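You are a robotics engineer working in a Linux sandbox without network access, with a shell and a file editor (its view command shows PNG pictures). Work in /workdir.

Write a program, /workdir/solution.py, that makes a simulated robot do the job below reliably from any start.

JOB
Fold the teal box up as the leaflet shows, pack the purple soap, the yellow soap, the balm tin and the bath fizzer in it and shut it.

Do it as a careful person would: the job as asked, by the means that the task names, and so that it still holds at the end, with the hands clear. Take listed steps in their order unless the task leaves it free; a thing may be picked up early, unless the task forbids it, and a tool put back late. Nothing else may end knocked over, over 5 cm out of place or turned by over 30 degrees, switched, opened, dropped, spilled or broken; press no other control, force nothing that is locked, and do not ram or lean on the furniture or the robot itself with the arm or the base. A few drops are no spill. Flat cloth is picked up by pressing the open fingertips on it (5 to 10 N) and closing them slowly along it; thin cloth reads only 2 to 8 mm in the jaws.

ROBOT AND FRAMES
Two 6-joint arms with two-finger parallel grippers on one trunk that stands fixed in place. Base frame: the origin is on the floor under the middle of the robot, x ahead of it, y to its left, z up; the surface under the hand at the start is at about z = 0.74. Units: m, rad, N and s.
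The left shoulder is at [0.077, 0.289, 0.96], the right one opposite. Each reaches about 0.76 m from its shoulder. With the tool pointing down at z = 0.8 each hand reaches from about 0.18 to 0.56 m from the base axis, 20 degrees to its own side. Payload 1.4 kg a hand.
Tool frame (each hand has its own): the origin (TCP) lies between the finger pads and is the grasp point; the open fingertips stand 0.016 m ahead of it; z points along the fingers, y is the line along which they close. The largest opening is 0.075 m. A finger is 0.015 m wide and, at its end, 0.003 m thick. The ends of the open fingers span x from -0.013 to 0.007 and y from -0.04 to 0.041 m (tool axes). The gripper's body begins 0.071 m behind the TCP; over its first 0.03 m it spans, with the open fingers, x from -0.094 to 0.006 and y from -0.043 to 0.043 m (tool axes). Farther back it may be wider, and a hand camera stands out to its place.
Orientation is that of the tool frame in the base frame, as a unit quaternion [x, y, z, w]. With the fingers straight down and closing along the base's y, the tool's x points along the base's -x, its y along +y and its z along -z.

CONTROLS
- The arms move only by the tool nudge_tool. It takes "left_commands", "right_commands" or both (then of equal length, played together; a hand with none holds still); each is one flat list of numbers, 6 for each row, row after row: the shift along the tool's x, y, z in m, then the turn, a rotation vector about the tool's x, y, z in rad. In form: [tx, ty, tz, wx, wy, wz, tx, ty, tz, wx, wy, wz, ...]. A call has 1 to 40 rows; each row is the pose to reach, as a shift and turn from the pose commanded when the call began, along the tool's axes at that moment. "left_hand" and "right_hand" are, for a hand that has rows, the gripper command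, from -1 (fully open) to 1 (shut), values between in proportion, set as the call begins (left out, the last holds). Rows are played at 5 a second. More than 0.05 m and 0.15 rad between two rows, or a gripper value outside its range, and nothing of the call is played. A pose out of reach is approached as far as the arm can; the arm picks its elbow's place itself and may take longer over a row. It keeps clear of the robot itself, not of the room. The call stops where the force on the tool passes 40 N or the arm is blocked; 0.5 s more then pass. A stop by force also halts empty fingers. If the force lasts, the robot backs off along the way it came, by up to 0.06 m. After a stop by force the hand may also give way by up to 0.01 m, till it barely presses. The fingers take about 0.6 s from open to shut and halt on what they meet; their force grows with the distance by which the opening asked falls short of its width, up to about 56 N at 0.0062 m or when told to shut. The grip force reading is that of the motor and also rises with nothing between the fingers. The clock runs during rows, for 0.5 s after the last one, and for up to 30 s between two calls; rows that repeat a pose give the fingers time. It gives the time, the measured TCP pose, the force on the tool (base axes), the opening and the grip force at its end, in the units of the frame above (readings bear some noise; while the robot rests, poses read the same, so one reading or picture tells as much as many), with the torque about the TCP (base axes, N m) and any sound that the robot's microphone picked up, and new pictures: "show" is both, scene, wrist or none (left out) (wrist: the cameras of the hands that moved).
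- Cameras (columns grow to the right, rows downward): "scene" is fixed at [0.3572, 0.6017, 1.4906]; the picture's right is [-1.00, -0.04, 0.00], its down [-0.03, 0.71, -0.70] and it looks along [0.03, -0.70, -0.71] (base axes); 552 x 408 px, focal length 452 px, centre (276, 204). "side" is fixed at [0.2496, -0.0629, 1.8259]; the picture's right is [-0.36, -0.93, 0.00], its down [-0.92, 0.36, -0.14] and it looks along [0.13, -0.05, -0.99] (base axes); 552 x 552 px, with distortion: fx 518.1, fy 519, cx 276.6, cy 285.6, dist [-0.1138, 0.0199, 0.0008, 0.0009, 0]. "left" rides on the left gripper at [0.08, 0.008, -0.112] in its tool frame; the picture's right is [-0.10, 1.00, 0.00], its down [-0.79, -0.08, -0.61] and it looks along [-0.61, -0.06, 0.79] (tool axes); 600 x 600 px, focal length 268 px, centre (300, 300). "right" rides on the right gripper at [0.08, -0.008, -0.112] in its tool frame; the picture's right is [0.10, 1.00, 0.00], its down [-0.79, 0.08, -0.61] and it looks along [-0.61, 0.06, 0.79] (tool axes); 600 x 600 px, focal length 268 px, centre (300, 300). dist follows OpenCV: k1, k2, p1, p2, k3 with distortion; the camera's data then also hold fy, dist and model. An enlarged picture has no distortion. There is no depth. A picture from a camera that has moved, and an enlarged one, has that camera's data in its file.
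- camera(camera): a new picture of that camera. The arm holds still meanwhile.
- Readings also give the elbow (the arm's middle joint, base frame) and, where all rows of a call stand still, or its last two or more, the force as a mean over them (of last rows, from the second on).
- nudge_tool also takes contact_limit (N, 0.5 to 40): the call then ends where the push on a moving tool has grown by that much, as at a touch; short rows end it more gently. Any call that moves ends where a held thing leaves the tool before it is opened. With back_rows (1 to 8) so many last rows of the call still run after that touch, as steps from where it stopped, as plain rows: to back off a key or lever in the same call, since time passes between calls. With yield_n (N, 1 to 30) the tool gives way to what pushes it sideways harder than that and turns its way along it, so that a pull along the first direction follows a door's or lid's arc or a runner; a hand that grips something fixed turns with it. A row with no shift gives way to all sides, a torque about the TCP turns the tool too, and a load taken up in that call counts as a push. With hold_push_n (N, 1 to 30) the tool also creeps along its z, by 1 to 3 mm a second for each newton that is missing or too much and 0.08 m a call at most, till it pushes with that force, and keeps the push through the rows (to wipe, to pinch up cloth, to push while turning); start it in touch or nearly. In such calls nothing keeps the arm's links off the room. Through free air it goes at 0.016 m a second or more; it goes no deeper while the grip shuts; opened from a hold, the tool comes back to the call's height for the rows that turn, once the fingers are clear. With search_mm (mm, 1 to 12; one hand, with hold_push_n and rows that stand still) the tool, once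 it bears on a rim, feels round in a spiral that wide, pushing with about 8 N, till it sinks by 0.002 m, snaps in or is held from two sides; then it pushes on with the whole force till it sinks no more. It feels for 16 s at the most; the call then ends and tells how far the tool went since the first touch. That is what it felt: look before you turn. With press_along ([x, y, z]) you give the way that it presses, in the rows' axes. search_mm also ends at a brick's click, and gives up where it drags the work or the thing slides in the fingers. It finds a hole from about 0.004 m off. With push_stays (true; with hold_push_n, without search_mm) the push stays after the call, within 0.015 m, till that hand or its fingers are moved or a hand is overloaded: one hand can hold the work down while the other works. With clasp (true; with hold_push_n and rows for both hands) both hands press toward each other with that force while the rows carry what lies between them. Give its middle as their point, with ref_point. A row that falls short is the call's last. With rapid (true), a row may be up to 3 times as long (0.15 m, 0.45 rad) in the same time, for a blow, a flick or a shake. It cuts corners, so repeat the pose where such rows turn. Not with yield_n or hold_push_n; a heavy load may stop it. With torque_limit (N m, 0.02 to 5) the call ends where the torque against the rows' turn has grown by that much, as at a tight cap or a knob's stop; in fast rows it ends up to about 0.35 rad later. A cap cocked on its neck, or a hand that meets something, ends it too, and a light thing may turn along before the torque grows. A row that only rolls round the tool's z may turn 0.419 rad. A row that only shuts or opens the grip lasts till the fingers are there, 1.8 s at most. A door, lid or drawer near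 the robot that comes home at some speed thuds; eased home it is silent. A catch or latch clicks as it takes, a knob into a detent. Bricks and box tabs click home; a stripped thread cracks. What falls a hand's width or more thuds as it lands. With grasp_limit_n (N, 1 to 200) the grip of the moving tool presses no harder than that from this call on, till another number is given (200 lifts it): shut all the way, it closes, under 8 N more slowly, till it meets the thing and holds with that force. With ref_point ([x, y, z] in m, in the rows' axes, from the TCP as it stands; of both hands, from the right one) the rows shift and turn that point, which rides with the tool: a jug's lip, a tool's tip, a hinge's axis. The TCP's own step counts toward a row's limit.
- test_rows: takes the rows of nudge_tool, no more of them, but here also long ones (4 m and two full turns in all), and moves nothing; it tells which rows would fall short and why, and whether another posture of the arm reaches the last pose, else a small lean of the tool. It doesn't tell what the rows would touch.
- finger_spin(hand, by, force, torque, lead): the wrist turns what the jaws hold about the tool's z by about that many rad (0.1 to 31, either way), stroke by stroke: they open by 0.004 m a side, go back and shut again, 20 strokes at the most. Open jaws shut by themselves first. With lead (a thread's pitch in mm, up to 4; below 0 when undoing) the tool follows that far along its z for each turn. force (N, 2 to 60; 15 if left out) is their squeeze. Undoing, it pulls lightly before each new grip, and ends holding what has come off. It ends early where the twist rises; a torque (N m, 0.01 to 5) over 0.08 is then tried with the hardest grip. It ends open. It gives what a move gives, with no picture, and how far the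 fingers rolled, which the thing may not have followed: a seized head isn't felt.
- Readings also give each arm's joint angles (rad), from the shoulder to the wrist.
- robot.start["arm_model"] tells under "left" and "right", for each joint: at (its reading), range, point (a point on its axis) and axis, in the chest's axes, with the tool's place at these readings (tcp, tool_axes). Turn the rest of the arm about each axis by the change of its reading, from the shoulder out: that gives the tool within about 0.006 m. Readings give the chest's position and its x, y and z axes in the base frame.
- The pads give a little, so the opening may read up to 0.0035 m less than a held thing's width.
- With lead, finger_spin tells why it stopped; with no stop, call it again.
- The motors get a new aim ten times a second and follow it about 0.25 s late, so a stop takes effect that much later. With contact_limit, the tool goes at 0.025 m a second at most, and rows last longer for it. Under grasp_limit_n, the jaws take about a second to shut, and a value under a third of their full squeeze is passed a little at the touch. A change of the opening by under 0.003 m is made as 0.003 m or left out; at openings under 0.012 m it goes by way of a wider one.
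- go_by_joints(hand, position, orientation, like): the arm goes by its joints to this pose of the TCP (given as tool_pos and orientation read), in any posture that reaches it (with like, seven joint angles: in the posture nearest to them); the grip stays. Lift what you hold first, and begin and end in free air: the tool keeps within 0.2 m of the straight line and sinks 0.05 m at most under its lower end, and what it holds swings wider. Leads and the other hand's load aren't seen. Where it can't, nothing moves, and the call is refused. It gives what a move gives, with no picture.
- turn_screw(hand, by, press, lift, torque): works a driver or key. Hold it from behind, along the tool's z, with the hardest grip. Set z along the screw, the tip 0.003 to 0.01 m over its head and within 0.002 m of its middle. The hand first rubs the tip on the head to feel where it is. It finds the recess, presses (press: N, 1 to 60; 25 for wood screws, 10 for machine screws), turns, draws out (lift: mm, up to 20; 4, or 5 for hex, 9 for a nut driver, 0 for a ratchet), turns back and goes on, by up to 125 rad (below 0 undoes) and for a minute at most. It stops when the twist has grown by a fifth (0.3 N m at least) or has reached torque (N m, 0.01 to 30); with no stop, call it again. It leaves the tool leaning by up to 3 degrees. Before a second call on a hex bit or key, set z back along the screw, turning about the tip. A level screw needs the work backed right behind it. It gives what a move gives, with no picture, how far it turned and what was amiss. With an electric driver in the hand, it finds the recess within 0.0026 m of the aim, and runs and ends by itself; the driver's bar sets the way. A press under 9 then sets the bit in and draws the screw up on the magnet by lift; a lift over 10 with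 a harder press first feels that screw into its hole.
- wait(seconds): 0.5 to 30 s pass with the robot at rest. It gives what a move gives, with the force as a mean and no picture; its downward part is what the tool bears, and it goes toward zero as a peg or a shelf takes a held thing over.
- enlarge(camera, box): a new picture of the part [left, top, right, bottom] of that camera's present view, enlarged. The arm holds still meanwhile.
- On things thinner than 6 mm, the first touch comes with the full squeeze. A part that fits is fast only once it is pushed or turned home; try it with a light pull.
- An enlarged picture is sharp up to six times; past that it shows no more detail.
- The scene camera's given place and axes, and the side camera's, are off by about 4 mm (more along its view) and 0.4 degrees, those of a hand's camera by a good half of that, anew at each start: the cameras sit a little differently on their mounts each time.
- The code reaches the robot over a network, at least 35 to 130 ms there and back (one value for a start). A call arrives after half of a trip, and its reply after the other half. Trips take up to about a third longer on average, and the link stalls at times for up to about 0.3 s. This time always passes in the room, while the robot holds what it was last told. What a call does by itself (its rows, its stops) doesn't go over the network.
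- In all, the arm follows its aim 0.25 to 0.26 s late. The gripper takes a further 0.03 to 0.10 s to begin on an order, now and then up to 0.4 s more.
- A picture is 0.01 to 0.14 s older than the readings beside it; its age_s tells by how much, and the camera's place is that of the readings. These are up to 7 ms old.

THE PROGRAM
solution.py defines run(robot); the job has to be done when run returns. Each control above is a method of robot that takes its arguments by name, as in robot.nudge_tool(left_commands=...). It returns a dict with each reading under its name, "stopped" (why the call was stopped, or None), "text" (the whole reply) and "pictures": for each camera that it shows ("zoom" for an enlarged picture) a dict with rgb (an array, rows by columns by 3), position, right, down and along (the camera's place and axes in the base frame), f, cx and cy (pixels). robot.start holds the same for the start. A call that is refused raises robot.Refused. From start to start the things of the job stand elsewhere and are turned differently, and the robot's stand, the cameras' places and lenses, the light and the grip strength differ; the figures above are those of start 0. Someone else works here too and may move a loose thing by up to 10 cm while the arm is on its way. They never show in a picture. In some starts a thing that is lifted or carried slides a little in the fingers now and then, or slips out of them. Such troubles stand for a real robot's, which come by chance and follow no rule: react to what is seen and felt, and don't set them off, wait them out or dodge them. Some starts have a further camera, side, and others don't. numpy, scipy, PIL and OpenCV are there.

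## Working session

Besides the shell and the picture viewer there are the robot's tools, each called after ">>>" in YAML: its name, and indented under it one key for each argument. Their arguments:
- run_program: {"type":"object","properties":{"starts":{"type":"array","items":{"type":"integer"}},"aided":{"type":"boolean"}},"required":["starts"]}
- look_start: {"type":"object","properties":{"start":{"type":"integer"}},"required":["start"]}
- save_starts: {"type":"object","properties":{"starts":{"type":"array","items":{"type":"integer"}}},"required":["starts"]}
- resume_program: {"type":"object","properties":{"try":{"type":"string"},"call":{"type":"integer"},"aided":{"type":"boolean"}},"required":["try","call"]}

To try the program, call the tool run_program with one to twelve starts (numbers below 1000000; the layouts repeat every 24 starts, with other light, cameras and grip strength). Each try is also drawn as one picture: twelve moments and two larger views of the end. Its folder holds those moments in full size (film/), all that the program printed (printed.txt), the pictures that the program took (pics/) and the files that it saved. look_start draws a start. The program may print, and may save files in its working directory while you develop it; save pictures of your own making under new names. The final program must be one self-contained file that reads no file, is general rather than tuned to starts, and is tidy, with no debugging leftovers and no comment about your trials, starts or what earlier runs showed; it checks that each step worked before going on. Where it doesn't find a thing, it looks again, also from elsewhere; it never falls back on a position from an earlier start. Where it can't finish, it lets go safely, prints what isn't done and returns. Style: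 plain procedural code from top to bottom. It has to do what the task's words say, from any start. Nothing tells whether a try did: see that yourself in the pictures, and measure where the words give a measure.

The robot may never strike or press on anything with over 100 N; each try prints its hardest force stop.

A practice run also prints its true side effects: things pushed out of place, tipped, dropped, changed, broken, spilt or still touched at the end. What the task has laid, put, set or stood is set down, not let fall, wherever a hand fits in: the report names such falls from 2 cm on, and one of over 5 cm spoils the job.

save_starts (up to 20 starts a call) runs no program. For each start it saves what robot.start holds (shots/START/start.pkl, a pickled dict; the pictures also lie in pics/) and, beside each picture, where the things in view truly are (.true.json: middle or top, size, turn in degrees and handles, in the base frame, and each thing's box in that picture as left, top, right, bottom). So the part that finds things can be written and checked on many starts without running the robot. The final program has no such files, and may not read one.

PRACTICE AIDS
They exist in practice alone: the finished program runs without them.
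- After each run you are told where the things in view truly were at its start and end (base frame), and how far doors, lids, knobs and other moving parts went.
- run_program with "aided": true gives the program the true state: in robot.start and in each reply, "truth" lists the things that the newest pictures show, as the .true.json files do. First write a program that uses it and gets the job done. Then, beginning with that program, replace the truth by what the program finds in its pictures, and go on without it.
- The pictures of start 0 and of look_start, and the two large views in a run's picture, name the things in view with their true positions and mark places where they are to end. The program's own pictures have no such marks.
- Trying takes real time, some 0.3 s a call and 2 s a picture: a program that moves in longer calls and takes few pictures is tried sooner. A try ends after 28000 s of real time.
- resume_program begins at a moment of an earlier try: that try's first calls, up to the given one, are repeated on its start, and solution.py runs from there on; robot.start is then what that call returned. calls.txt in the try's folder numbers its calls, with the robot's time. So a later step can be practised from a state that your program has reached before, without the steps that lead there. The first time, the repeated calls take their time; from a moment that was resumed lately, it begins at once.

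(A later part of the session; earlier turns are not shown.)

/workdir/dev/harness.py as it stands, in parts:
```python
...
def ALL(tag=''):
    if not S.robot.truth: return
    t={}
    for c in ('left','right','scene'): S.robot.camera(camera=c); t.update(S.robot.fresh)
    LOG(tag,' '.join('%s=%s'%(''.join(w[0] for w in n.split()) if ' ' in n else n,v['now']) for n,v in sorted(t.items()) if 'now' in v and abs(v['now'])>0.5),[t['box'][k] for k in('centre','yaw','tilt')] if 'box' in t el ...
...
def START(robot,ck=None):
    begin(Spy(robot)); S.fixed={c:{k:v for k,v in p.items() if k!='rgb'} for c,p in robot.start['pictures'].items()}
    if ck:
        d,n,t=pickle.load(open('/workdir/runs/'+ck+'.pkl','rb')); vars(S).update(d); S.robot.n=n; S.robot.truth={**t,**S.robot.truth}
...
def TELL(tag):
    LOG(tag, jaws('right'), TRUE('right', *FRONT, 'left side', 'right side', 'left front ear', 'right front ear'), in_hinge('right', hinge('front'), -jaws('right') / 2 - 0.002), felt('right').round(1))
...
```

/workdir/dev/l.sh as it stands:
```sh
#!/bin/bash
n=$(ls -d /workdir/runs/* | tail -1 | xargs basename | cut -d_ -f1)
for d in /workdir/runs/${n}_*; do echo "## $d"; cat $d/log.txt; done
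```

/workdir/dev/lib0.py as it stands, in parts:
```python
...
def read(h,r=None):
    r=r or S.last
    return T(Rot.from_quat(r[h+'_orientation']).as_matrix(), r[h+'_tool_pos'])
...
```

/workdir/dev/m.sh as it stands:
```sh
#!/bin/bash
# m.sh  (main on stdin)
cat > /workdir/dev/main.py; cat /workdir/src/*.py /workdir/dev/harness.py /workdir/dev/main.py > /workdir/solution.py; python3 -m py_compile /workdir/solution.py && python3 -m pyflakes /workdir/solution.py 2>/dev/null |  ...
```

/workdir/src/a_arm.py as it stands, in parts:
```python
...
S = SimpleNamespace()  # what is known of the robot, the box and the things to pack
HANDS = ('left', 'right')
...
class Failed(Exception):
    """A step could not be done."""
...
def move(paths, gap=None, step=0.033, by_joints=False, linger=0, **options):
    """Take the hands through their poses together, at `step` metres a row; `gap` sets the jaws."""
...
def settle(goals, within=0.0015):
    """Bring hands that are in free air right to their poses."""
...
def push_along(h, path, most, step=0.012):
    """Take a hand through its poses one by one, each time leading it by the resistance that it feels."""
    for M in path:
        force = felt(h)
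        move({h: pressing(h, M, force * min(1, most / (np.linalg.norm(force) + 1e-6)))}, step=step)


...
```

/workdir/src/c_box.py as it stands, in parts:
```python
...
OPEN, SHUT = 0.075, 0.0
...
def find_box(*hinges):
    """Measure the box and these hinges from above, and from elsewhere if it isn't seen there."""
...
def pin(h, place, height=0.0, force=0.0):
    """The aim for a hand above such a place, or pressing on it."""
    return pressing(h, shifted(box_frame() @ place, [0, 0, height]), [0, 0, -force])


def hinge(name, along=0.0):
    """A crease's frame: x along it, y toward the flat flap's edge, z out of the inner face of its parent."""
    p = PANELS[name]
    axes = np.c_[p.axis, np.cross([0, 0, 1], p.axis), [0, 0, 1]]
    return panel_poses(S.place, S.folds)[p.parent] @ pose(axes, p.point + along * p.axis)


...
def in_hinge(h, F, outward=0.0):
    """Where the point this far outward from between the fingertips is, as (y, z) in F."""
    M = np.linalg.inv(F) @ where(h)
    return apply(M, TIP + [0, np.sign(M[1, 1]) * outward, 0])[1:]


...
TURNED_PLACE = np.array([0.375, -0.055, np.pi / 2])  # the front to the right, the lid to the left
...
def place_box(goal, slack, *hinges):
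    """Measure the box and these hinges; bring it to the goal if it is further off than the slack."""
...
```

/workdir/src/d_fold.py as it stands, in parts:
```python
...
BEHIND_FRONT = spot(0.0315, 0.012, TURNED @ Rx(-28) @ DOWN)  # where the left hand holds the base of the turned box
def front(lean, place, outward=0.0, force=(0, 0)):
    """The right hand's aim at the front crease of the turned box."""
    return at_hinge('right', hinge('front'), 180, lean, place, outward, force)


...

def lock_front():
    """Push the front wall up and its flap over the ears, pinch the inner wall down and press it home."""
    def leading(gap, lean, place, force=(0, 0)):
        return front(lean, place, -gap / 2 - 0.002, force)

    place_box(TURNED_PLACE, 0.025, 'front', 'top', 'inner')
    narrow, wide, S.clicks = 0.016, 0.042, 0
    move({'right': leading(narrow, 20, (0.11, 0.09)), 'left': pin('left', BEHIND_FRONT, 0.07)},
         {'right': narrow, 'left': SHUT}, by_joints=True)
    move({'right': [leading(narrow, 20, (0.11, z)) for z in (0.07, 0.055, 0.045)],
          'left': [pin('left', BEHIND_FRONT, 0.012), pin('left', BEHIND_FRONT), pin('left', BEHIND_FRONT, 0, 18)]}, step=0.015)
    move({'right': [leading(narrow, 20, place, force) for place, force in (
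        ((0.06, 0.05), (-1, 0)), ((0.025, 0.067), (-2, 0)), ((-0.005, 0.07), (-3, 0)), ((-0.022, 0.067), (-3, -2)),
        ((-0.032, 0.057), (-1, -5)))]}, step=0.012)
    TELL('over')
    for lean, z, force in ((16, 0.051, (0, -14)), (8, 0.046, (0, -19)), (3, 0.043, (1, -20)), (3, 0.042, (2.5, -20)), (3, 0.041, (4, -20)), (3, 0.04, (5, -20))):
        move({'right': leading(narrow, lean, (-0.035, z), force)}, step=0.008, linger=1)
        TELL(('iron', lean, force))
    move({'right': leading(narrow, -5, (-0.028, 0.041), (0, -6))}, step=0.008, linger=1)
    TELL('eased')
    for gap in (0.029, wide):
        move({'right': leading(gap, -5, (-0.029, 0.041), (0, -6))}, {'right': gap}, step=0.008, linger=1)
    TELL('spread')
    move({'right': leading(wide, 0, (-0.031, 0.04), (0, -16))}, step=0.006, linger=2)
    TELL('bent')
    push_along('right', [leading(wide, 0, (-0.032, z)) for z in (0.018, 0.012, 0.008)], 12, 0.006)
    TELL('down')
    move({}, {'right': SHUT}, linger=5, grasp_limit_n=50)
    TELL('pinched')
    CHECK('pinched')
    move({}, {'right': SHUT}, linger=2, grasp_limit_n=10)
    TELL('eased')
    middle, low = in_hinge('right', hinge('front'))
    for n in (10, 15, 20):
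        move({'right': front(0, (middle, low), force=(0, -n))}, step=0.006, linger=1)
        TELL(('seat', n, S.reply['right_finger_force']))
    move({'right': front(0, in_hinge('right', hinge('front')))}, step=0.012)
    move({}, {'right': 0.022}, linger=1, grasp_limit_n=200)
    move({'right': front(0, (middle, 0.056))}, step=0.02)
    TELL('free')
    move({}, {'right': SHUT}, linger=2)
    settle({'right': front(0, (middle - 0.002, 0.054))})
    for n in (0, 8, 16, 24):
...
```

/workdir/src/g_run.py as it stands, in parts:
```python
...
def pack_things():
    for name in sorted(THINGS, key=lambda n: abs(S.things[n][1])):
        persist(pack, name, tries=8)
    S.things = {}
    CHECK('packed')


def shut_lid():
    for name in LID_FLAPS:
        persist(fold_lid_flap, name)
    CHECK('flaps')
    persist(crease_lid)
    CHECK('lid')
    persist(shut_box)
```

```bash
cd /workdir && python3 - <<'EOF'
s=open('/workdir/src/d_fold.py').read()
i=s.index('def lock_front():')
s=s[:i]+'''def leading(gap, lean, place, force=(0, 0)):
    """The right hand's aim with its inner fingertip at this place."""
    return front(lean, place, -gap / 2 - 0.002, force)


def roll_front():
    """Push the front wall up and its flap over the ears, and bend the inner wall down behind them.

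    The ears bind under the flap while the wall leans on them, so the hand pulls outward as it presses them down."""
    narrow, wide = 0.016, 0.042
    move({'right': leading(narrow, 20, (0.11, 0.09)), 'left': pin('left', BEHIND_FRONT, 0.07)},
         {'right': narrow, 'left': SHUT}, by_joints=True)
    move({'right': [leading(narrow, 20, (0.11, z)) for z in (0.07, 0.055, 0.045)],
          'left': [pin('left', BEHIND_FRONT, 0.012), pin('left', BEHIND_FRONT), pin('left', BEHIND_FRONT, 0, 18)]}, step=0.015)
    move({'right': [leading(narrow, 20, place, force) for place, force in (
        ((0.06, 0.05), (-1, 0)), ((0.025, 0.067), (-2, 0)), ((-0.005, 0.07), (-3, 0)), ((-0.022, 0.067), (-3, -2)),
        ((-0.032, 0.057), (-1, -5)))]}, step=0.012)
    TELL('over')
    for lean, z, force in ((16, 0.051, (0, -14)), (8, 0.046, (0, -19)), (3, 0.043, (2, -20)), (3, 0.041, (4.5, -20))):
        move({'right': leading(narrow, lean, (-0.035, z), force)}, step=0.008, linger=1)
        TELL(('iron', lean, force))
    move({'right': leading(narrow, -5, (-0.028, 0.041), (0, -7))}, step=0.008, linger=1)
    for gap in (0.029, wide):
        move({'right': leading(gap, -5, (-0.029, 0.04), (0, -6))}, {'right': gap}, step=0.008, linger=1)
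    TELL('spread')
    move({'right': leading(wide, 0, (-0.031, 0.04), (0, -16))}, step=0.006, linger=2)
    TELL('bent')
    push_along('right', [leading(wide, 0, (-0.032, z)) for z in (0.018, 0.012, 0.009)], 12, 0.006)
    TELL('down')
    if in_hinge('right', hinge('front'))[1] > 0.022:
        raise Failed('the inner wall does not go down')


def seat_front():
    """Pinch the inner wall upright, slide its tabs into their slots and press it home from above."""
    move({}, {'right': SHUT}, linger=5, grasp_limit_n=50)
    TELL('pinched')
    move({}, {'right': SHUT}, linger=2, grasp_limit_n=10)
    middle, low = in_hinge('right', hinge('front'))
    for n in (10, 15, 19):
        move({'right': front(0, (middle, low), force=(0, -n))}, step=0.006, linger=1)
        TELL(('seat', n, S.reply['right_finger_force']))
    middle = in_hinge('right', hinge('front'))[0]
    move({'right': front(0, (middle, low))}, step=0.012)
    move({}, {'right': 0.022}, linger=1, grasp_limit_n=200)
    move({'right': front(0, (middle, 0.056))}, step=0.02)
    TELL('free')
    move({}, {'right': SHUT}, linger=2)
    settle({'right': front(0, (middle - 0.001, 0.054))})
    move({'right': [front(0, (middle - 0.001, 0.044), force=(0, -n)) for n in (0, 8, 16, 24)]}, step=0.008, linger=2)
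    TELL('pressed')
    move({'right': [front(0, (middle - 0.001, 0.047)), front(0, (middle, 0.1))],
          'left': [pin('left', BEHIND_FRONT), pin('left', BEHIND_FRONT, 0.09)]}, step=0.02)


def lock_front():
    place_box(TURNED_PLACE, 0.025, 'front', 'top', 'inner')
    S.clicks = 0
    roll_front()
    seat_front()
    if not S.clicks:
        S.folds.update(front=55, top=50, inner=50)
        raise Failed('the tabs did not click home')
    S.folds.update({name: 90 for h in HANDS for name in ('front', 'top', 'inner', h + ' side', h + ' front ear')})
    find_box('front')
    if S.folds['front'] < 78:
        raise Failed('the front wall does not stay up')
'''
open('/workdir/src/d_fold.py','w').write(s)
EOF
cat src/bb_things.py src/e_carry.py src/f_lid.py
dev/m.sh <<'EOF'
def main(robot):
    START(robot,'075_start1/ck_lock_front')
    pack_things()
    shut_lid()
    ALL('end')
EOF
```

```text
# ---------------------------------------------------------------- the things to pack, in pictures

def outline(length, width, radius, heights):
    """Points round a thing with rounded corners, at these heights above its foot."""
    points = []
    for angle in np.arange(7.5, 360, 15):
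        way = np.array(cos_sin(angle))
        points += [[*(np.sign(way) * [length / 2 - radius, width / 2 - radius] + radius * way), z] for z in heights]
    return np.array(points)


THINGS = {
    'purple soap': SimpleNamespace(width=0.042, long=True, seen=outline(0.0635, 0.0395, 0.004, (0.002, 0.021))),
    'yellow soap': SimpleNamespace(width=0.042, long=True, seen=outline(0.0635, 0.0395, 0.004, (0.002, 0.021))),
    'balm tin': SimpleNamespace(width=0.043, long=False, seen=outline(0.043, 0.043, 0.0215, (0.02,))),
    'bath fizzer': SimpleNamespace(width=0.046, long=False, seen=outline(0.045, 0.045, 0.0225, (0.002, 0.023)))}
WAYS = np.array(cos_sin(np.arange(0, 360, 15)))


def colour_masks(view):
    """Where each thing's colour is in a view, and where there is bare table or card."""
    logs = np.log(view.rgb + 4)
    red, blue = logs[..., 0] - logs[..., 1], logs[..., 2] - logs[..., 1]
    green = view.rgb[..., 1]
    wood = (red > 0.1) & (red < 0.33) & (blue < -0.28) & (blue > -0.65) & (green > 30)
    card = view.teal > 0.08
    light = np.float32(wood * green + card * 1.3 * green)
    light = (cv2.blur(light, (91, 91)) + 1) / (cv2.blur(np.float32(wood | card), (91, 91)) + 0.01)
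    return {'purple soap': (blue > 0.1) & (red > 0.08),
            'yellow soap': (blue < -0.78) & (green > 0.5 * light),
            'balm tin': (blue > -0.27) & (np.abs(red - 0.04) < 0.13) & (green > light),
            'bath fizzer': (red > 0.25) & (blue > -0.22) & (blue < 0.1) & (green > 0.4 * light),
            'wood': wood, 'ground': wood | card}


def on_level(view, C, uv, z):
    """The point at this height that a pixel shows."""
    ray = C[:3, :3] @ [*(uv - view.centre) / view.f, 1]
    return C[:3, 3] + ray * (z - C[2, 3]) / min(ray[2], -0.01)


def fit_thing(view, C, name, hull):
    """The place (x, y, yaw) at which the thing has this outline in the view, and the misfit in metres."""
    start = on_level(view, C, hull.mean(0), TABLE + 0.015)
    scale = (start - C[:3, 3]) @ C[:3, 2] / view.f
    target = (hull @ WAYS).max(0)

    def misses(x):
        points = THINGS[name].seen @ turn([0, 0, x[2]]).T + [x[0], x[1], TABLE]
        return scale * ((project(view, C, points) @ WAYS).max(0) - target)

    x = min(([*start[:2], yaw] for yaw in np.arange(0, 3.1, 0.26)), key=lambda x: np.std(misses(x)))
    for _ in range(4):
        J = np.array([(misses(x + d) - misses(x)) / 1e-4 for d in 1e-4 * np.eye(3)]).T
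        x = x - np.linalg.solve(J.T @ J + 1e-5 * np.eye(3), J.T @ misses(x))
    return x, np.sqrt(np.mean(misses(x) ** 2)), scale


def spot_things(views):
    """The best sighting of each thing that lies in full view on the table or the card."""
    best = {}
    for view in views:
        C, masks = camera_pose(view), colour_masks(view)
        for name in THINGS:
            mask = cv2.morphologyEx(np.uint8(masks[name]), cv2.MORPH_CLOSE, np.ones((5, 5), np.uint8))
            for contour in cv2.findContours(mask, cv2.RETR_EXTERNAL, cv2.CHAIN_APPROX_SIMPLE)[0]:
                hull = cv2.convexHull(contour)
                if not 100 < cv2.contourArea(hull) < 30000 or hull.min() < 2 or hull.max() > len(mask) - 3:
                    continue
                hull = hull[:, 0] + 0.5
                place, misfit, scale = fit_thing(view, C, name, hull)
                ring = hull[(hull @ WAYS).argmax(0)] + WAYS.T * 0.007 / scale
                free = lookup(np.float32(masks['ground']), ring[None]).mean()
                doubt = misfit + 2 * scale + 0.008 * (1 - free)
                if misfit < 0.0023 and free > 0.75 and 0.1 < place[0] < 0.8 and doubt < best.get(name, [1])[0]:
                    best[name] = doubt, place
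    return {name: place for name, (_, place) in best.items()}


# ---------------------------------------------------------------- moving the things

PAD = np.array([-0.003, 0.0, 0.009])  # the middle of a grip on a thing, in the tool frame
PARKING = {'left': [(0.29, 0.44), (0.39, 0.44), (0.29, 0.54), (0.39, 0.54)],
           'right': [(0.28, -0.37), (0.38, -0.37), (0.28, -0.47), (0.38, -0.47)]}
SLOTS = {'left': [(0.031, 0.042), (0.031, -0.034)], 'right': [(-0.02, 0.042), (-0.02, -0.034)]}


def find_thing(name):
    """Look for a thing from above both sides of the table, and from elsewhere if it isn't there."""
    for R, place in ((DOWN, (0.38, 0.30, 0.97)), (Ry(-30) @ DOWN, (0.52, 0.2, 0.95)),
                     (Rz(-60) @ DOWN, (0.33, 0.42, 0.94)), (Rz(-90) @ DOWN, (0.36, 0.12, 0.94)),
                     (Rz(40) @ Ry(-20) @ DOWN, (0.46, 0.36, 0.95)), (DOWN, (0.44, 0.12, 0.93)),
                     (DOWN, (0.30, 0.14, 0.95))):
        seen = spot_things(views_from(R, place))
        S.things.update(seen)
        if name in seen:
            return
    raise Failed(f'the {name} was not found')


def grasp(place, camera, lean, height=0.0):
    """The fingers round a thing at this place, with the camera toward `camera` degrees."""
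    R = Rz(camera - 180) @ DOWN @ Ry(lean)
    return pose(R, [place[0], place[1], TABLE + 0.014 + height] - R @ PAD)


def best_camera(h, name, place, lean, aligned):
    """The cost and the camera's direction of the handiest grasp at a place; `aligned` keeps it along the yaw."""
    inward = 180 + np.degrees(np.arctan2(place[1] - 0.3 * SIGN[h], place[0] - 0.06))
    rolls = (np.degrees(place[2]) - inward + 90) % 180 - 90 + np.array([-180, 0, 180]) if aligned else range(-120, 121, 10)

    def cost(roll):
        M = grasp(place, inward + roll, lean)
        margin = min(reach_margin(h, M), reach_margin(h, shifted(M, [0, 0, 0.07])))
        ahead = apply(M, [CAMERA, BODY])[:, 0]
        tips = apply(M, [[0, 0.043, 0], [0, -0.043, 0]])[:, :2]
        room = min([np.linalg.norm(tips - p[:2], axis=1).min() for n, p in S.things.items() if n != name] + [0.05])
        return (0.02 * abs(roll) + 100 * (abs(roll) > 150) + 3 * max(0, 4 - margin) + 0.2 * max(0, 18 - margin)
                + 1000 * (max(0, 0.18 - ahead.min()) + 0.05 - room) + 100 * (h == 'right') * max(0, ahead.max() - 0.48))

    return min((cost(roll), inward + roll) for roll in rolls)


def plan_carry(h, name, goal, packing):
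    """The lean of the hand and the camera's directions at the start and at the goal."""
    plans = []
    for lean in (0,) if packing else (0, 15, -15, 30, -30):
        first = best_camera(h, name, S.things[name], lean, THINGS[name].long)
        last = best_camera(h, name, goal, lean, THINGS[name].long or packing)
        plans.append((first[0] + last[0] + 0.1 * abs(lean), lean, first[1], last[1]))
    return min(plans)[1:]


def look_at(h, name):
    """Measure a thing from where the hand hovers, or else search for it. Tells how far it is from where it was."""
    place = S.things[name]
    seen = spot_things(take_views([h]))
    S.things.update(seen)
    if name not in seen:
        LOG('!!UNSEEN', name)
        find_thing(name)
        return np.inf
    return np.linalg.norm(seen[name][:2] - place[:2])


def pick_up(h, name, goal, packing):
    """Look at the thing from close by and grip it. Gives the plan for carrying it."""
    lean, camera, _ = plan_carry(h, name, goal, packing)
    move({h: grasp(S.things[name], camera, lean, 0.07)}, {h: OPEN}, by_joints=True, linger=1)
    if look_at(h, name) > 0.015:
        raise Failed(f'the {name} has been moved')
    lean, camera, last = plan_carry(h, name, goal, packing)
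    move({h: grasp(S.things[name], camera, lean, 0.06)}, by_joints=True)
    move({h: grasp(S.things[name], camera, lean)}, step=0.02, linger=1)
    move({}, {h: SHUT}, linger=3, grasp_limit_n=15)
    LOG('gripped', name, S.things[name], lean, round(camera), round(last), jaws(h))
    if abs(jaws(h) - THINGS[name].width) > 0.006:
        raise Failed(f'the {name} is not between the fingers')
    return lean, camera, last


def carry(h, name, goal, gate=None):
    """Carry a thing low over the table and set it down at the goal (x, y, yaw).

    A gate is the way into the box: a point outside it, a point inside it and the height between them."""
    lean, first, last = pick_up(h, name, goal, gate is not None)
    start, steps = S.things[name], np.linspace(0, 1, 9)
    places = start[:2] + steps[:, None] * ((gate[0] if gate else goal)[:2] - start[:2])
    crowded = any(np.linalg.norm(places - p[:2], axis=1).min() < 0.08 for n, p in S.things.items() if n != name)
    path = [grasp(p, first + t * (last - first), lean, 0.034 if crowded else 0.014) for p, t in zip(places, steps)]
    if gate:
        path += [grasp(p, last, lean, gate[2]) for p in (gate[0], gate[0], gate[1], goal)]
    move({h: path}, step=0.025)
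    move({h: grasp(goal, last, lean, 0.002 if gate else -0.001)}, step=0.012, linger=1)
    LOG('down', name, jaws(h), apply(where(h), PAD), felt(h).round(1))
    move({}, {h: THINGS[name].width + 0.011}, linger=1, grasp_limit_n=200)
    move({h: grasp(goal, last, lean, 0.08)}, step=0.025)
    S.things[name] = goal
    move({}, {h: OPEN}, linger=1)
    off = look_at(h, name)
    LOG('lies', name, off)


def parked(name):
    x, y, _ = S.things[name]
    return x < 0.42 and (y > 0.41 or y < -0.34)


def park(name):
    """Move a thing to the side, out of the way of the box."""
    if name not in S.things:
        find_thing(name)
    if not parked(name):
        h = 'left' if S.things[name][1] > 0 else 'right'
        others = np.array([p[:2] for n, p in S.things.items() if n != name] + [(0, 0)])
        place = max(PARKING[h], key=lambda p: min(0.09, np.linalg.norm(others - p, axis=1).min()))
        carry(h, name, np.array([*place, 0.0]))
        go_home()
    if not parked(name):
        raise Failed(f'the {name} could not be moved aside')


def packed(name):
    x, y, _ = apply(np.linalg.inv(box_frame()), [*S.things[name][:2], TABLE])
    return abs(x) < 0.05 and abs(y) < 0.065


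def pack(name):
    """Put a thing in a free quarter of the box: over the front wall from the right, between the ears from the left."""
    place_box(TURNED_PLACE, 0.025)
    if not packed(name):
        B, h = box_frame(), 'left' if S.things[name][1] > S.place[1] else 'right'
        others = np.array([p[:2] for n, p in S.things.items() if n != name])
        x, y = max(SLOTS[h] + SLOTS[OTHER[h]],
                   key=lambda p: min(0.045, np.linalg.norm(others - apply(B, [*p, 0])[:2], axis=1).min()))
        lane, height = (0, 0.036) if h == 'left' else (y, 0.05)
        goal = np.array([*apply(B, [x, y, 0])[:2], S.place[2] + np.pi / 2])
        move({OTHER[h]: aside(OTHER[h])}, by_joints=True)
        carry(h, name, goal, (apply(B, [0.125 * SIGN[h], lane, 0]), apply(B, [x, lane, 0]), height))
    if not packed(name):
        raise Failed(f'the {name} is not in the box')


# ---------------------------------------------------------------- the lid

# For each flap of the lid: its width, the place along its crease and the camera's direction for the left hand,
# where the right hand holds the lid, how far and how long it is folded, and the least angle at which it must stay.
# The wings have to pass the sides by themselves; the tuck keeps some spring, which holds the box shut.
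LID_FLAPS = {
    'right wing': ((0.034, -0.21, 270), (spot(0.15, 0.055, TURNED @ Rx(28) @ Rz(120) @ DOWN), 166, 5), 86),
    'left wing': ((0.034, 0.22, 90), (spot(0.155, -0.06, TURNED @ Rx(28) @ Rz(30) @ DOWN), 166, 5), 86),
    'tuck': ((0.035, 0, 180), (spot(0.165, 0, TURNED @ Rx(25) @ DOWN), 108, 0.5), 45)}


def fold_lid_flap(name):
    flap, fold, least = LID_FLAPS[name]
    place_box(TURNED_PLACE, 0.02, name)
    if S.folds[name] < 7:
        crease('left', name, *flap)
    else:
        move({'right': aside('right'), 'left': pose(Rz(flap[2] - 180) @ DOWN, (0.38, 0.18, 0.9))}, by_joints=True)
    fold_over('left', name, *flap, *fold)
    if S.folds[name] < least:
        raise Failed(f'the {name} does not stay in')


def crease_lid():
    """Lift the lid by its tuck twice: to break the crease of the back wall, then the lid's own."""
    place_box(TURNED_PLACE, 0.02, 'tuck', 'lid')
    if S.folds['lid'] > 12:
        return
    move({'right': aside('right')}, by_joints=True)
    grip_wall('left', on_wall('left', 'tuck', 0, 180, 30), 20)
    grip = aimed('left')

    def swung(name, angle):
        F = hinge(name)
        tip = apply(F @ pose(Rx(angle), 0) @ np.linalg.inv(F), apply(grip, TIP))
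        R = turn(np.radians(0.9 * angle) * F[:3, 0]) @ grip[:3, :3]
        return pose(R, tip - R @ TIP)

    for name, x, lean, up, down in (('back', 0.071, 14, (14, 28, 38, 46), (25, 12, 4)),
                                    ('lid', 0.11, 22, (12, 24, 36, 46, 52), (40, 30, 22))):
        hold = spot(x, 0, TURNED @ Rx(lean) @ Rz(-25) @ DOWN)
        move({'right': pin('right', hold, 0.06 if name == 'back' else 0.025), 'left': grip}, {'right': SHUT}, by_joints=True)
        move({'right': [pin('right', hold, 0.012), pin('right', hold), pin('right', hold, 0, 16)]}, step=0.015)
        push_along('left', [swung(name, a) for a in up], 5, 0.015)
        LOG(name, TRUE('left', *LID), felt('left').round(1), felt('right').round(1))
        move({'left': [swung(name, a) for a in down]}, step=0.02)
        move({'right': [pin('right', hold), pin('right', hold, 0.02)]}, step=0.015)
    move({'right': shifted(pin('right', hold, 0.07), [0, -0.03, 0])}, step=0.02)
    move({}, {'left': 0.05}, linger=2, grasp_limit_n=200)
    move({'left': shifted(aimed('left'), [0, 0, 0.06])})
    S.folds.update(back=3, lid=20)
    find_box('lid')
    ALL('lid')
    if S.folds['lid'] < 10:
        raise Failed('the lid could not be creased')


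def behind(lean, place, force=(0, 0)):
    """The left hand's aim at the back crease of the turned box."""
    return at_hinge('left', hinge('back'), 180, lean, place, 0, force)


def raise_lid():
    """Get under the lid and push it over, while the right hand stands in front of the box as a stop."""
    move({'left': behind(45, (0.23, 0.13)), 'right': front(35, (0.008, 0.07))}, {h: SHUT for h in HANDS}, by_joints=True)
    move({'left': [behind(60, place) for place in ((0.23, 0.04), (0.19, 0.032), (0.15, 0.032))],
          'right': [front(35, (0.008, 0.012)), front(35, (0.008, 0)), front(35, (0.008, 0), force=(0, -12))]}, step=0.02)
    move({'left': [behind(lean, (y, z), (-n, 0)) for lean, y, z, n in (
        (60, 0.125, 0.05, 0), (60, 0.095, 0.064, 0.5), (58, 0.06, 0.07, 1), (52, 0.025, 0.074, 2),
        (45, 0, 0.076, 1.5), (38, -0.02, 0.077, 1))]}, step=0.015)
    push_along('left', [behind(36, (-0.036, 0.075)), behind(36, (-0.046, 0.072))], 6, 0.015)
    move({'left': behind(36, (in_hinge('left', hinge('back'))[0] - 0.004, 0.069), (-0.5, -2))}, step=0.01)
    move({'right': [front(35, (0.008, 0.002)), front(25, (0.035, 0.02)), front(15, (0.035, 0.07))]}, step=0.02)
    move({'right': front(15, (0.04, 0.13))}, {'right': 0.034})
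    S.folds.update(back=90, lid=55)
    look('right', 'lid')
    LOG('raised', S.place, S.folds['lid'], TRUE('left', *LID), in_hinge('left', hinge('back')), felt('left').round(1))


def tuck_in():
    """With the left hand as a stop behind the box, lead the tuck in behind the inner wall and press the lid down."""
    gap = 0.034

    def on_tuck(tilt, slope, clear=0.0, force=0.0):
        """The outer fingertip on the tuck, the lid `tilt` degrees above level and the tuck `slope` degrees below."""
        corner = [-0.153, 0.044 + clear] + polar(0.143, tilt)
        lean = np.degrees(np.arcsin((polar(0.023, tilt + slope)[1] + HALF) / (gap + 0.002))) - tilt + 9
        return front(lean, corner + polar(0.023, -slope) + polar(HALF, 90 - slope), gap / 2, (-force, 0))

    tilt = 90 - S.folds['lid']
    move({'right': [on_tuck(tilt, 57 - tilt, 0.03), on_tuck(tilt, 57 - tilt, 0.008)]}, step=0.02)
    move({'right': [on_tuck(tilt, 60 - tilt), on_tuck(26, 42, 0, 0.5)]}, step=0.01)
    TELL_LID('taken')
    move({'left': [behind(30, (0, 0.075)), behind(20, (0.025, 0.055)), behind(10, (0.02, 0.012)), behind(8, (0.006, 0.008))]},
         step=0.015)
    settle({'left': behind(8, (0.006, 0.008))})
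    move({'left': [behind(8, (0.006, 0)), behind(8, (0.006, 0), (0, -20))]}, step=0.012)
    for tilt, slope in ((25, 52), (25, 66), (24, 80), (22, 92), (19, 98), (16, 100), (13, 100), (11.5, 98)):
        push_along('right', [on_tuck(tilt, slope, 0, 1)], 5.5, 0.008)
        TELL_LID((tilt, slope))
    inner = -gap / 2 - 0.002
    move({'right': [front(32, (0.012, 0.056), gap / 2), front(12, (-0.026, 0.072), inner), front(12, (-0.026, 0.05), inner)]},
         step=0.01)
    push_along('right', [front(12, (-0.026, z), inner) for z in (0.047, 0.046)], 8, 0.005)
    TELL_LID('down')
    move({'right': front(12, (-0.02, 0.11), inner),
          'left': [behind(8, (0.009, 0.002)), behind(8, (0.03, 0.03)), behind(15, (0.09, 0.1))]}, step=0.015)


def measure_lid(slack):
    """Tell from above whether the lid lies back, stands or is down, and measure it."""
    views = views_from(DOWN, (0.30, 0.2, 0.95))
    states = [{**S.folds, 'back': back, 'lid': lid, 'tuck': tuck} for back, lid, tuck in
              ((3, 20, 58), (25, 25, 58), (50, 28, 58), (52, 49, 55), (89, 78, 94), (89, 91, 90))]
    S.folds = max(states, key=lambda folds: cover(views, folds))
    LOG('state', [round(cover(views, f)) for f in states])
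    place_box(TURNED_PLACE, slack, 'back', 'lid')
    ALL('lid')


def shut_box():
    measure_lid(0.03)
    if S.folds['back'] + S.folds['lid'] < 150:
        raise_lid()
        tuck_in()
        measure_lid(np.inf)
    if S.folds['back'] + S.folds['lid'] < 175:
        raise Failed('the lid does not stay shut')
```

>>> resume_program:
  try: "075_start1"
  call: 331
  aided: true

```text
start 1: the program ran to its end; ended at 741 s after 170 calls; force stops 0; side effects: none; picture: runs/076_start1/film.png
truly, at the start (base frame, m): teal box middle [0.417, 0.082, 0.741], turned -86.0 degrees; purple soap middle [0.517, 0.274, 0.751], turned 9.0 degrees; teal box inside top [0.418, 0.082, 0.743], turned -86.0 degrees; yellow soap middle [0.409, -0.383, 0.751], turned 153.0 degrees; balm tin middle [0.338, 0.294, 0.75], turned -80.0 degrees; bath fizzer middle [0.62, -0.145, 0.752], turned -24.0 degrees; teal box left front ear middle [0.309, 0.188, 0.741], turned to -0.0 degrees (shut 90.0, open 0.0); teal box left side middle [0.409, 0.194, 0.741], turned to 0.0 degrees (shut 90.0, open 0.0); teal box front wall middle [0.319, 0.075, 0.741], turned to -0.0 degrees (shut 90.0, open 0.0); teal box wall top middle [0.294, 0.074, 0.741], turned to -0.0 degrees (shut 90.0, open 0.0); teal box inner wall middle [0.269, 0.072, 0.741], turned to 0.0 degrees (shut 90.0, open 0.0); teal box left back ear middle [0.507, 0.2, 0.741], turned to 0.0 degrees (shut 90.0, open 0.0); teal box right front ear middle [0.324, -0.038, 0.741], turned to -0.0 degrees (shut 90.0, open 0.0); teal box back wall middle [0.515, 0.088, 0.741], turned to -0.0 degrees (shut 90.0, open 0.0); teal box right side middle [0.424, -0.031, 0.741], turned to 0.0 degrees (shut 90.0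, open 0.0); teal box left lid wing middle [0.604, 0.197, 0.741], turned to 0.0 degrees (shut 90.0, open 0.0)
truly, at the end (base frame, m): teal box middle [0.371, -0.052, 0.741], turned 7.0 degrees; purple soap middle [0.331, -0.023, 0.754], turned 7.0 degrees; teal box inside top [0.37, -0.051, 0.743], turned 7.0 degrees; yellow soap middle [0.408, -0.069, 0.754], turned -173.0 degrees; balm tin middle [0.408, -0.013, 0.753], turned -71.0 degrees; bath fizzer middle [0.334, -0.078, 0.755], turned -121.0 degrees; teal box left lid wing middle [0.244, 0.127, 0.746], turned to 14.8 degrees (shut 90.0, open 0.0); teal box right lid wing middle [0.432, 0.151, 0.758], turned to 91.9 degrees (shut 90.0, open 0.0); teal box right back ear middle [0.428, 0.034, 0.763], turned to 78.1 degrees (shut 90.0, open 0.0); teal box lid middle [0.346, 0.137, 0.742], turned to -0.0 degrees (shut 90.0, open 0.0); teal box back wall middle [0.358, 0.045, 0.742], turned to 0.0 degrees (shut 90.0, open 0.0); teal box lid flap middle [0.335, 0.225, 0.742], turned to 0.1 degrees (shut 90.0, open 0.0); teal box left back ear middle [0.294, 0.014, 0.763], turned to 83.6 degrees (shut 90.0, open 0.0); teal box right side middle [0.462, -0.041, 0.763], turned to 89.1 degrees (shut 90.0, open 0.0); teal box left side middle [0.28, -0.064, 0.763], turned to 89.1 degrees (shut 90.0, open 0.0); teal box wall top middle [0.38, -0.125, 0.785], turned to 89.9 degrees (shut 90.0, open 0.0)
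truly, parts that move: teal box left front ear turns from 90 (shut) to 0 (open) degrees: -0 at the start, -0 to 101 on the way, 89.5 at the end; teal box left side turns from 90 (shut) to 0 (open) degrees: 0 at the start, 0 to 89.8 on the way, 89.1 at the end; teal box front wall turns from 90 (shut) to 0 (open) degrees: -0 at the start, -0 to 92.2 on the way, 89.3 at the end; teal box wall top turns from 90 (shut) to 0 (open) degrees: -0 at the start, -0 to 96.1 on the way, 89.9 at the end; teal box inner wall turns from 90 (shut) to 0 (open) degrees: 0 at the start, 0 to 109.8 on the way, 89.1 at the end; teal box left back ear turns from 90 (shut) to 0 (open) degrees: 0 at the start, 0 to 83.6 on the way, 83.6 at the end; teal box right front ear turns from 90 (shut) to 0 (open) degrees: -0 at the start, -0 to 101.8 on the way, 89.5 at the end; teal box back wall turns from 90 (shut) to 0 (open) degrees: -0 at the start, -0.1 to -0 on the way, 0 at the end
```

```bash
cd /workdir && dev/l.sh | cut -c1-190
```

```text
## /workdir/runs/076_start1
483 found [ 0.3765 -0.0595  1.5846] {}
493 gripped bath fizzer [ 0.2774 -0.3742  0.2099] 0 161 181 0.045
499 down bath fizzer 0.045 [ 0.3316 -0.0777  0.7554] [ 0.4 -0.6  0.8]
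502 lies bath fizzer 0.003
504 found [ 0.3764 -0.0595  1.5835] {}
515 gripped yellow soap [ 0.4005 -0.3897  2.6499] 0 152 181 0.042
522 down yellow soap 0.042 [ 0.4069 -0.0776  0.7546] [ 0.1 -0.8  1. ]
526 lies yellow soap 0.002
528 found [ 0.3765 -0.0593  1.5839] {}
539 gripped purple soap [0.3904 0.4392 0.0103] 0 181 181 0.042
546 down purple soap 0.042 [ 0.3314 -0.0281  0.7561] [0.  0.1 0.6]
550 lies purple soap 0.005
553 found [ 0.3763 -0.0595  1.5847] {}
564 gripped balm tin [ 0.2908  0.4407 -0.1239] 0 211 181 0.042
570 down balm tin 0.042 [ 0.4107 -0.0261  0.7587] [-0.1 -0.3 -0.9]
574 lies balm tin 0.007
574 == checkpoint packed call 391
576 found [ 0.3767 -0.0597  1.5851] {'right wing': 0}
582 !!LOOK True 1.0 [79] call 397
591 squeezed right wing 0.065 [ 0.0276 -0.0071]
596 !!FAILED fold_lid_flap ['right wing'] the finger slid off the right wing
604 found [ 0.3723 -0.0549  1.6423] {'right wing': 6}
610 !!LOOK True 0.998 [74] call 414
618 squeezed right wing 0.066 [ 0.0289 -0.0069]
624 rolled right wing 0.053 rw=36.8
630 !!LOOK True 1.0 [69] call 428
630 creased right wing 9.512 rw=12.7
650 far rw=150.0 [-0.0253  0.0103] [-6.1 -0.2 -1.8] [  0.7  -0.1 -24.8]
660 set right wing True 98.226 [ 0.3683 -0.0539  1.6912] rw=91.9
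666 found [ 0.3688 -0.055   1.6894] {'left wing': -1}
679 squeezed left wing 0.067 [ 0.0366 -0.0045]
685 rolled left wing 0.059 lw=37.4
690 creased left wing 10.952 lw=14.8
690 !!STOP 471 None ["ched as far as the arm can: row 8 (row 8: the arm would meet the robot's body; short by 0.003 m and 0.017 rad)"]
692 !!FAILED fold_lid_flap ['left wing'] a move was cut short
701 found [ 0.3681 -0.0553  1.6864] {'left wing': 13}
705 !!STOP 481 None ["ed as far as the arm can: row 12 (row 12: the arm would meet the robot's body; short by 0.014 m and 0.017 rad)"]
709 !!FAILED fold_lid_flap ['left wing'] a move was cut short
717 found [ 0.3679 -0.0553  1.687 ] {'left wing': 13}
722 !!STOP 491 None ["ed as far as the arm can: row 12 (row 12: the arm would meet the robot's body; short by 0.013 m and 0.017 rad)"]
725 !!FAILED fold_lid_flap ['left wing'] a move was cut short
733 found [ 0.3682 -0.0557  1.6859] {'left wing': 14}
738 !!STOP 501 None ["ed as far as the arm can: row 12 (row 12: the arm would meet the robot's body; short by 0.013 m and 0.017 rad)"]
741 !!FAILED fold_lid_flap ['left wing'] a move was cut short
741 ~~~^^^^^^^^^^^^^^^^^^^^^
  File "solution.py", line 711, in persist
    return step(*args)
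  File "solution.py", line 1295, in fold_lid_flap
    fold_over('left', name, *flap, *fold)
    ~~~~~~~~~^^^^^^^^^^^^^^^^^^^^^^^^^^^^
  File "solution.py", line 919, in fold_over
    move({h: finger(width + 0.01, 0.06), g: pin(g, hold, 0.07)}, {h: gap, g: SHUT}, by_joints=True)
    ~~~~^^^^^^^^^^^^^^^^^^^^^^^^^^^^^^^^^^^^^^^^^^^^^^^^^^^^^^^^^^^^^^^^^^^^^^^^^^^^^^^^^^^^^^^^^^^
  File "solution.py", line 225, in move
    play_rows({h: r + r[-1:] * linger for h, r in rows.items()}, gap, options)
    ~~~~~~~~~^^^^^^^^^^^^^^^^^^^^^^^^^^^^^^^^^^^^^^^^^^^^^^^^^^^^^^^^^^^^^^^^^
  File "solution.py", line 1497, in play_rows
    _play(rows, gap, options)
    ~~~~~^^^^^^^^^^^^^^^^^^^^
  File "solution.py", line 207, in play_rows
    raise Failed('a move was cut short')
<run_path>.Failed: a move was cut short
```

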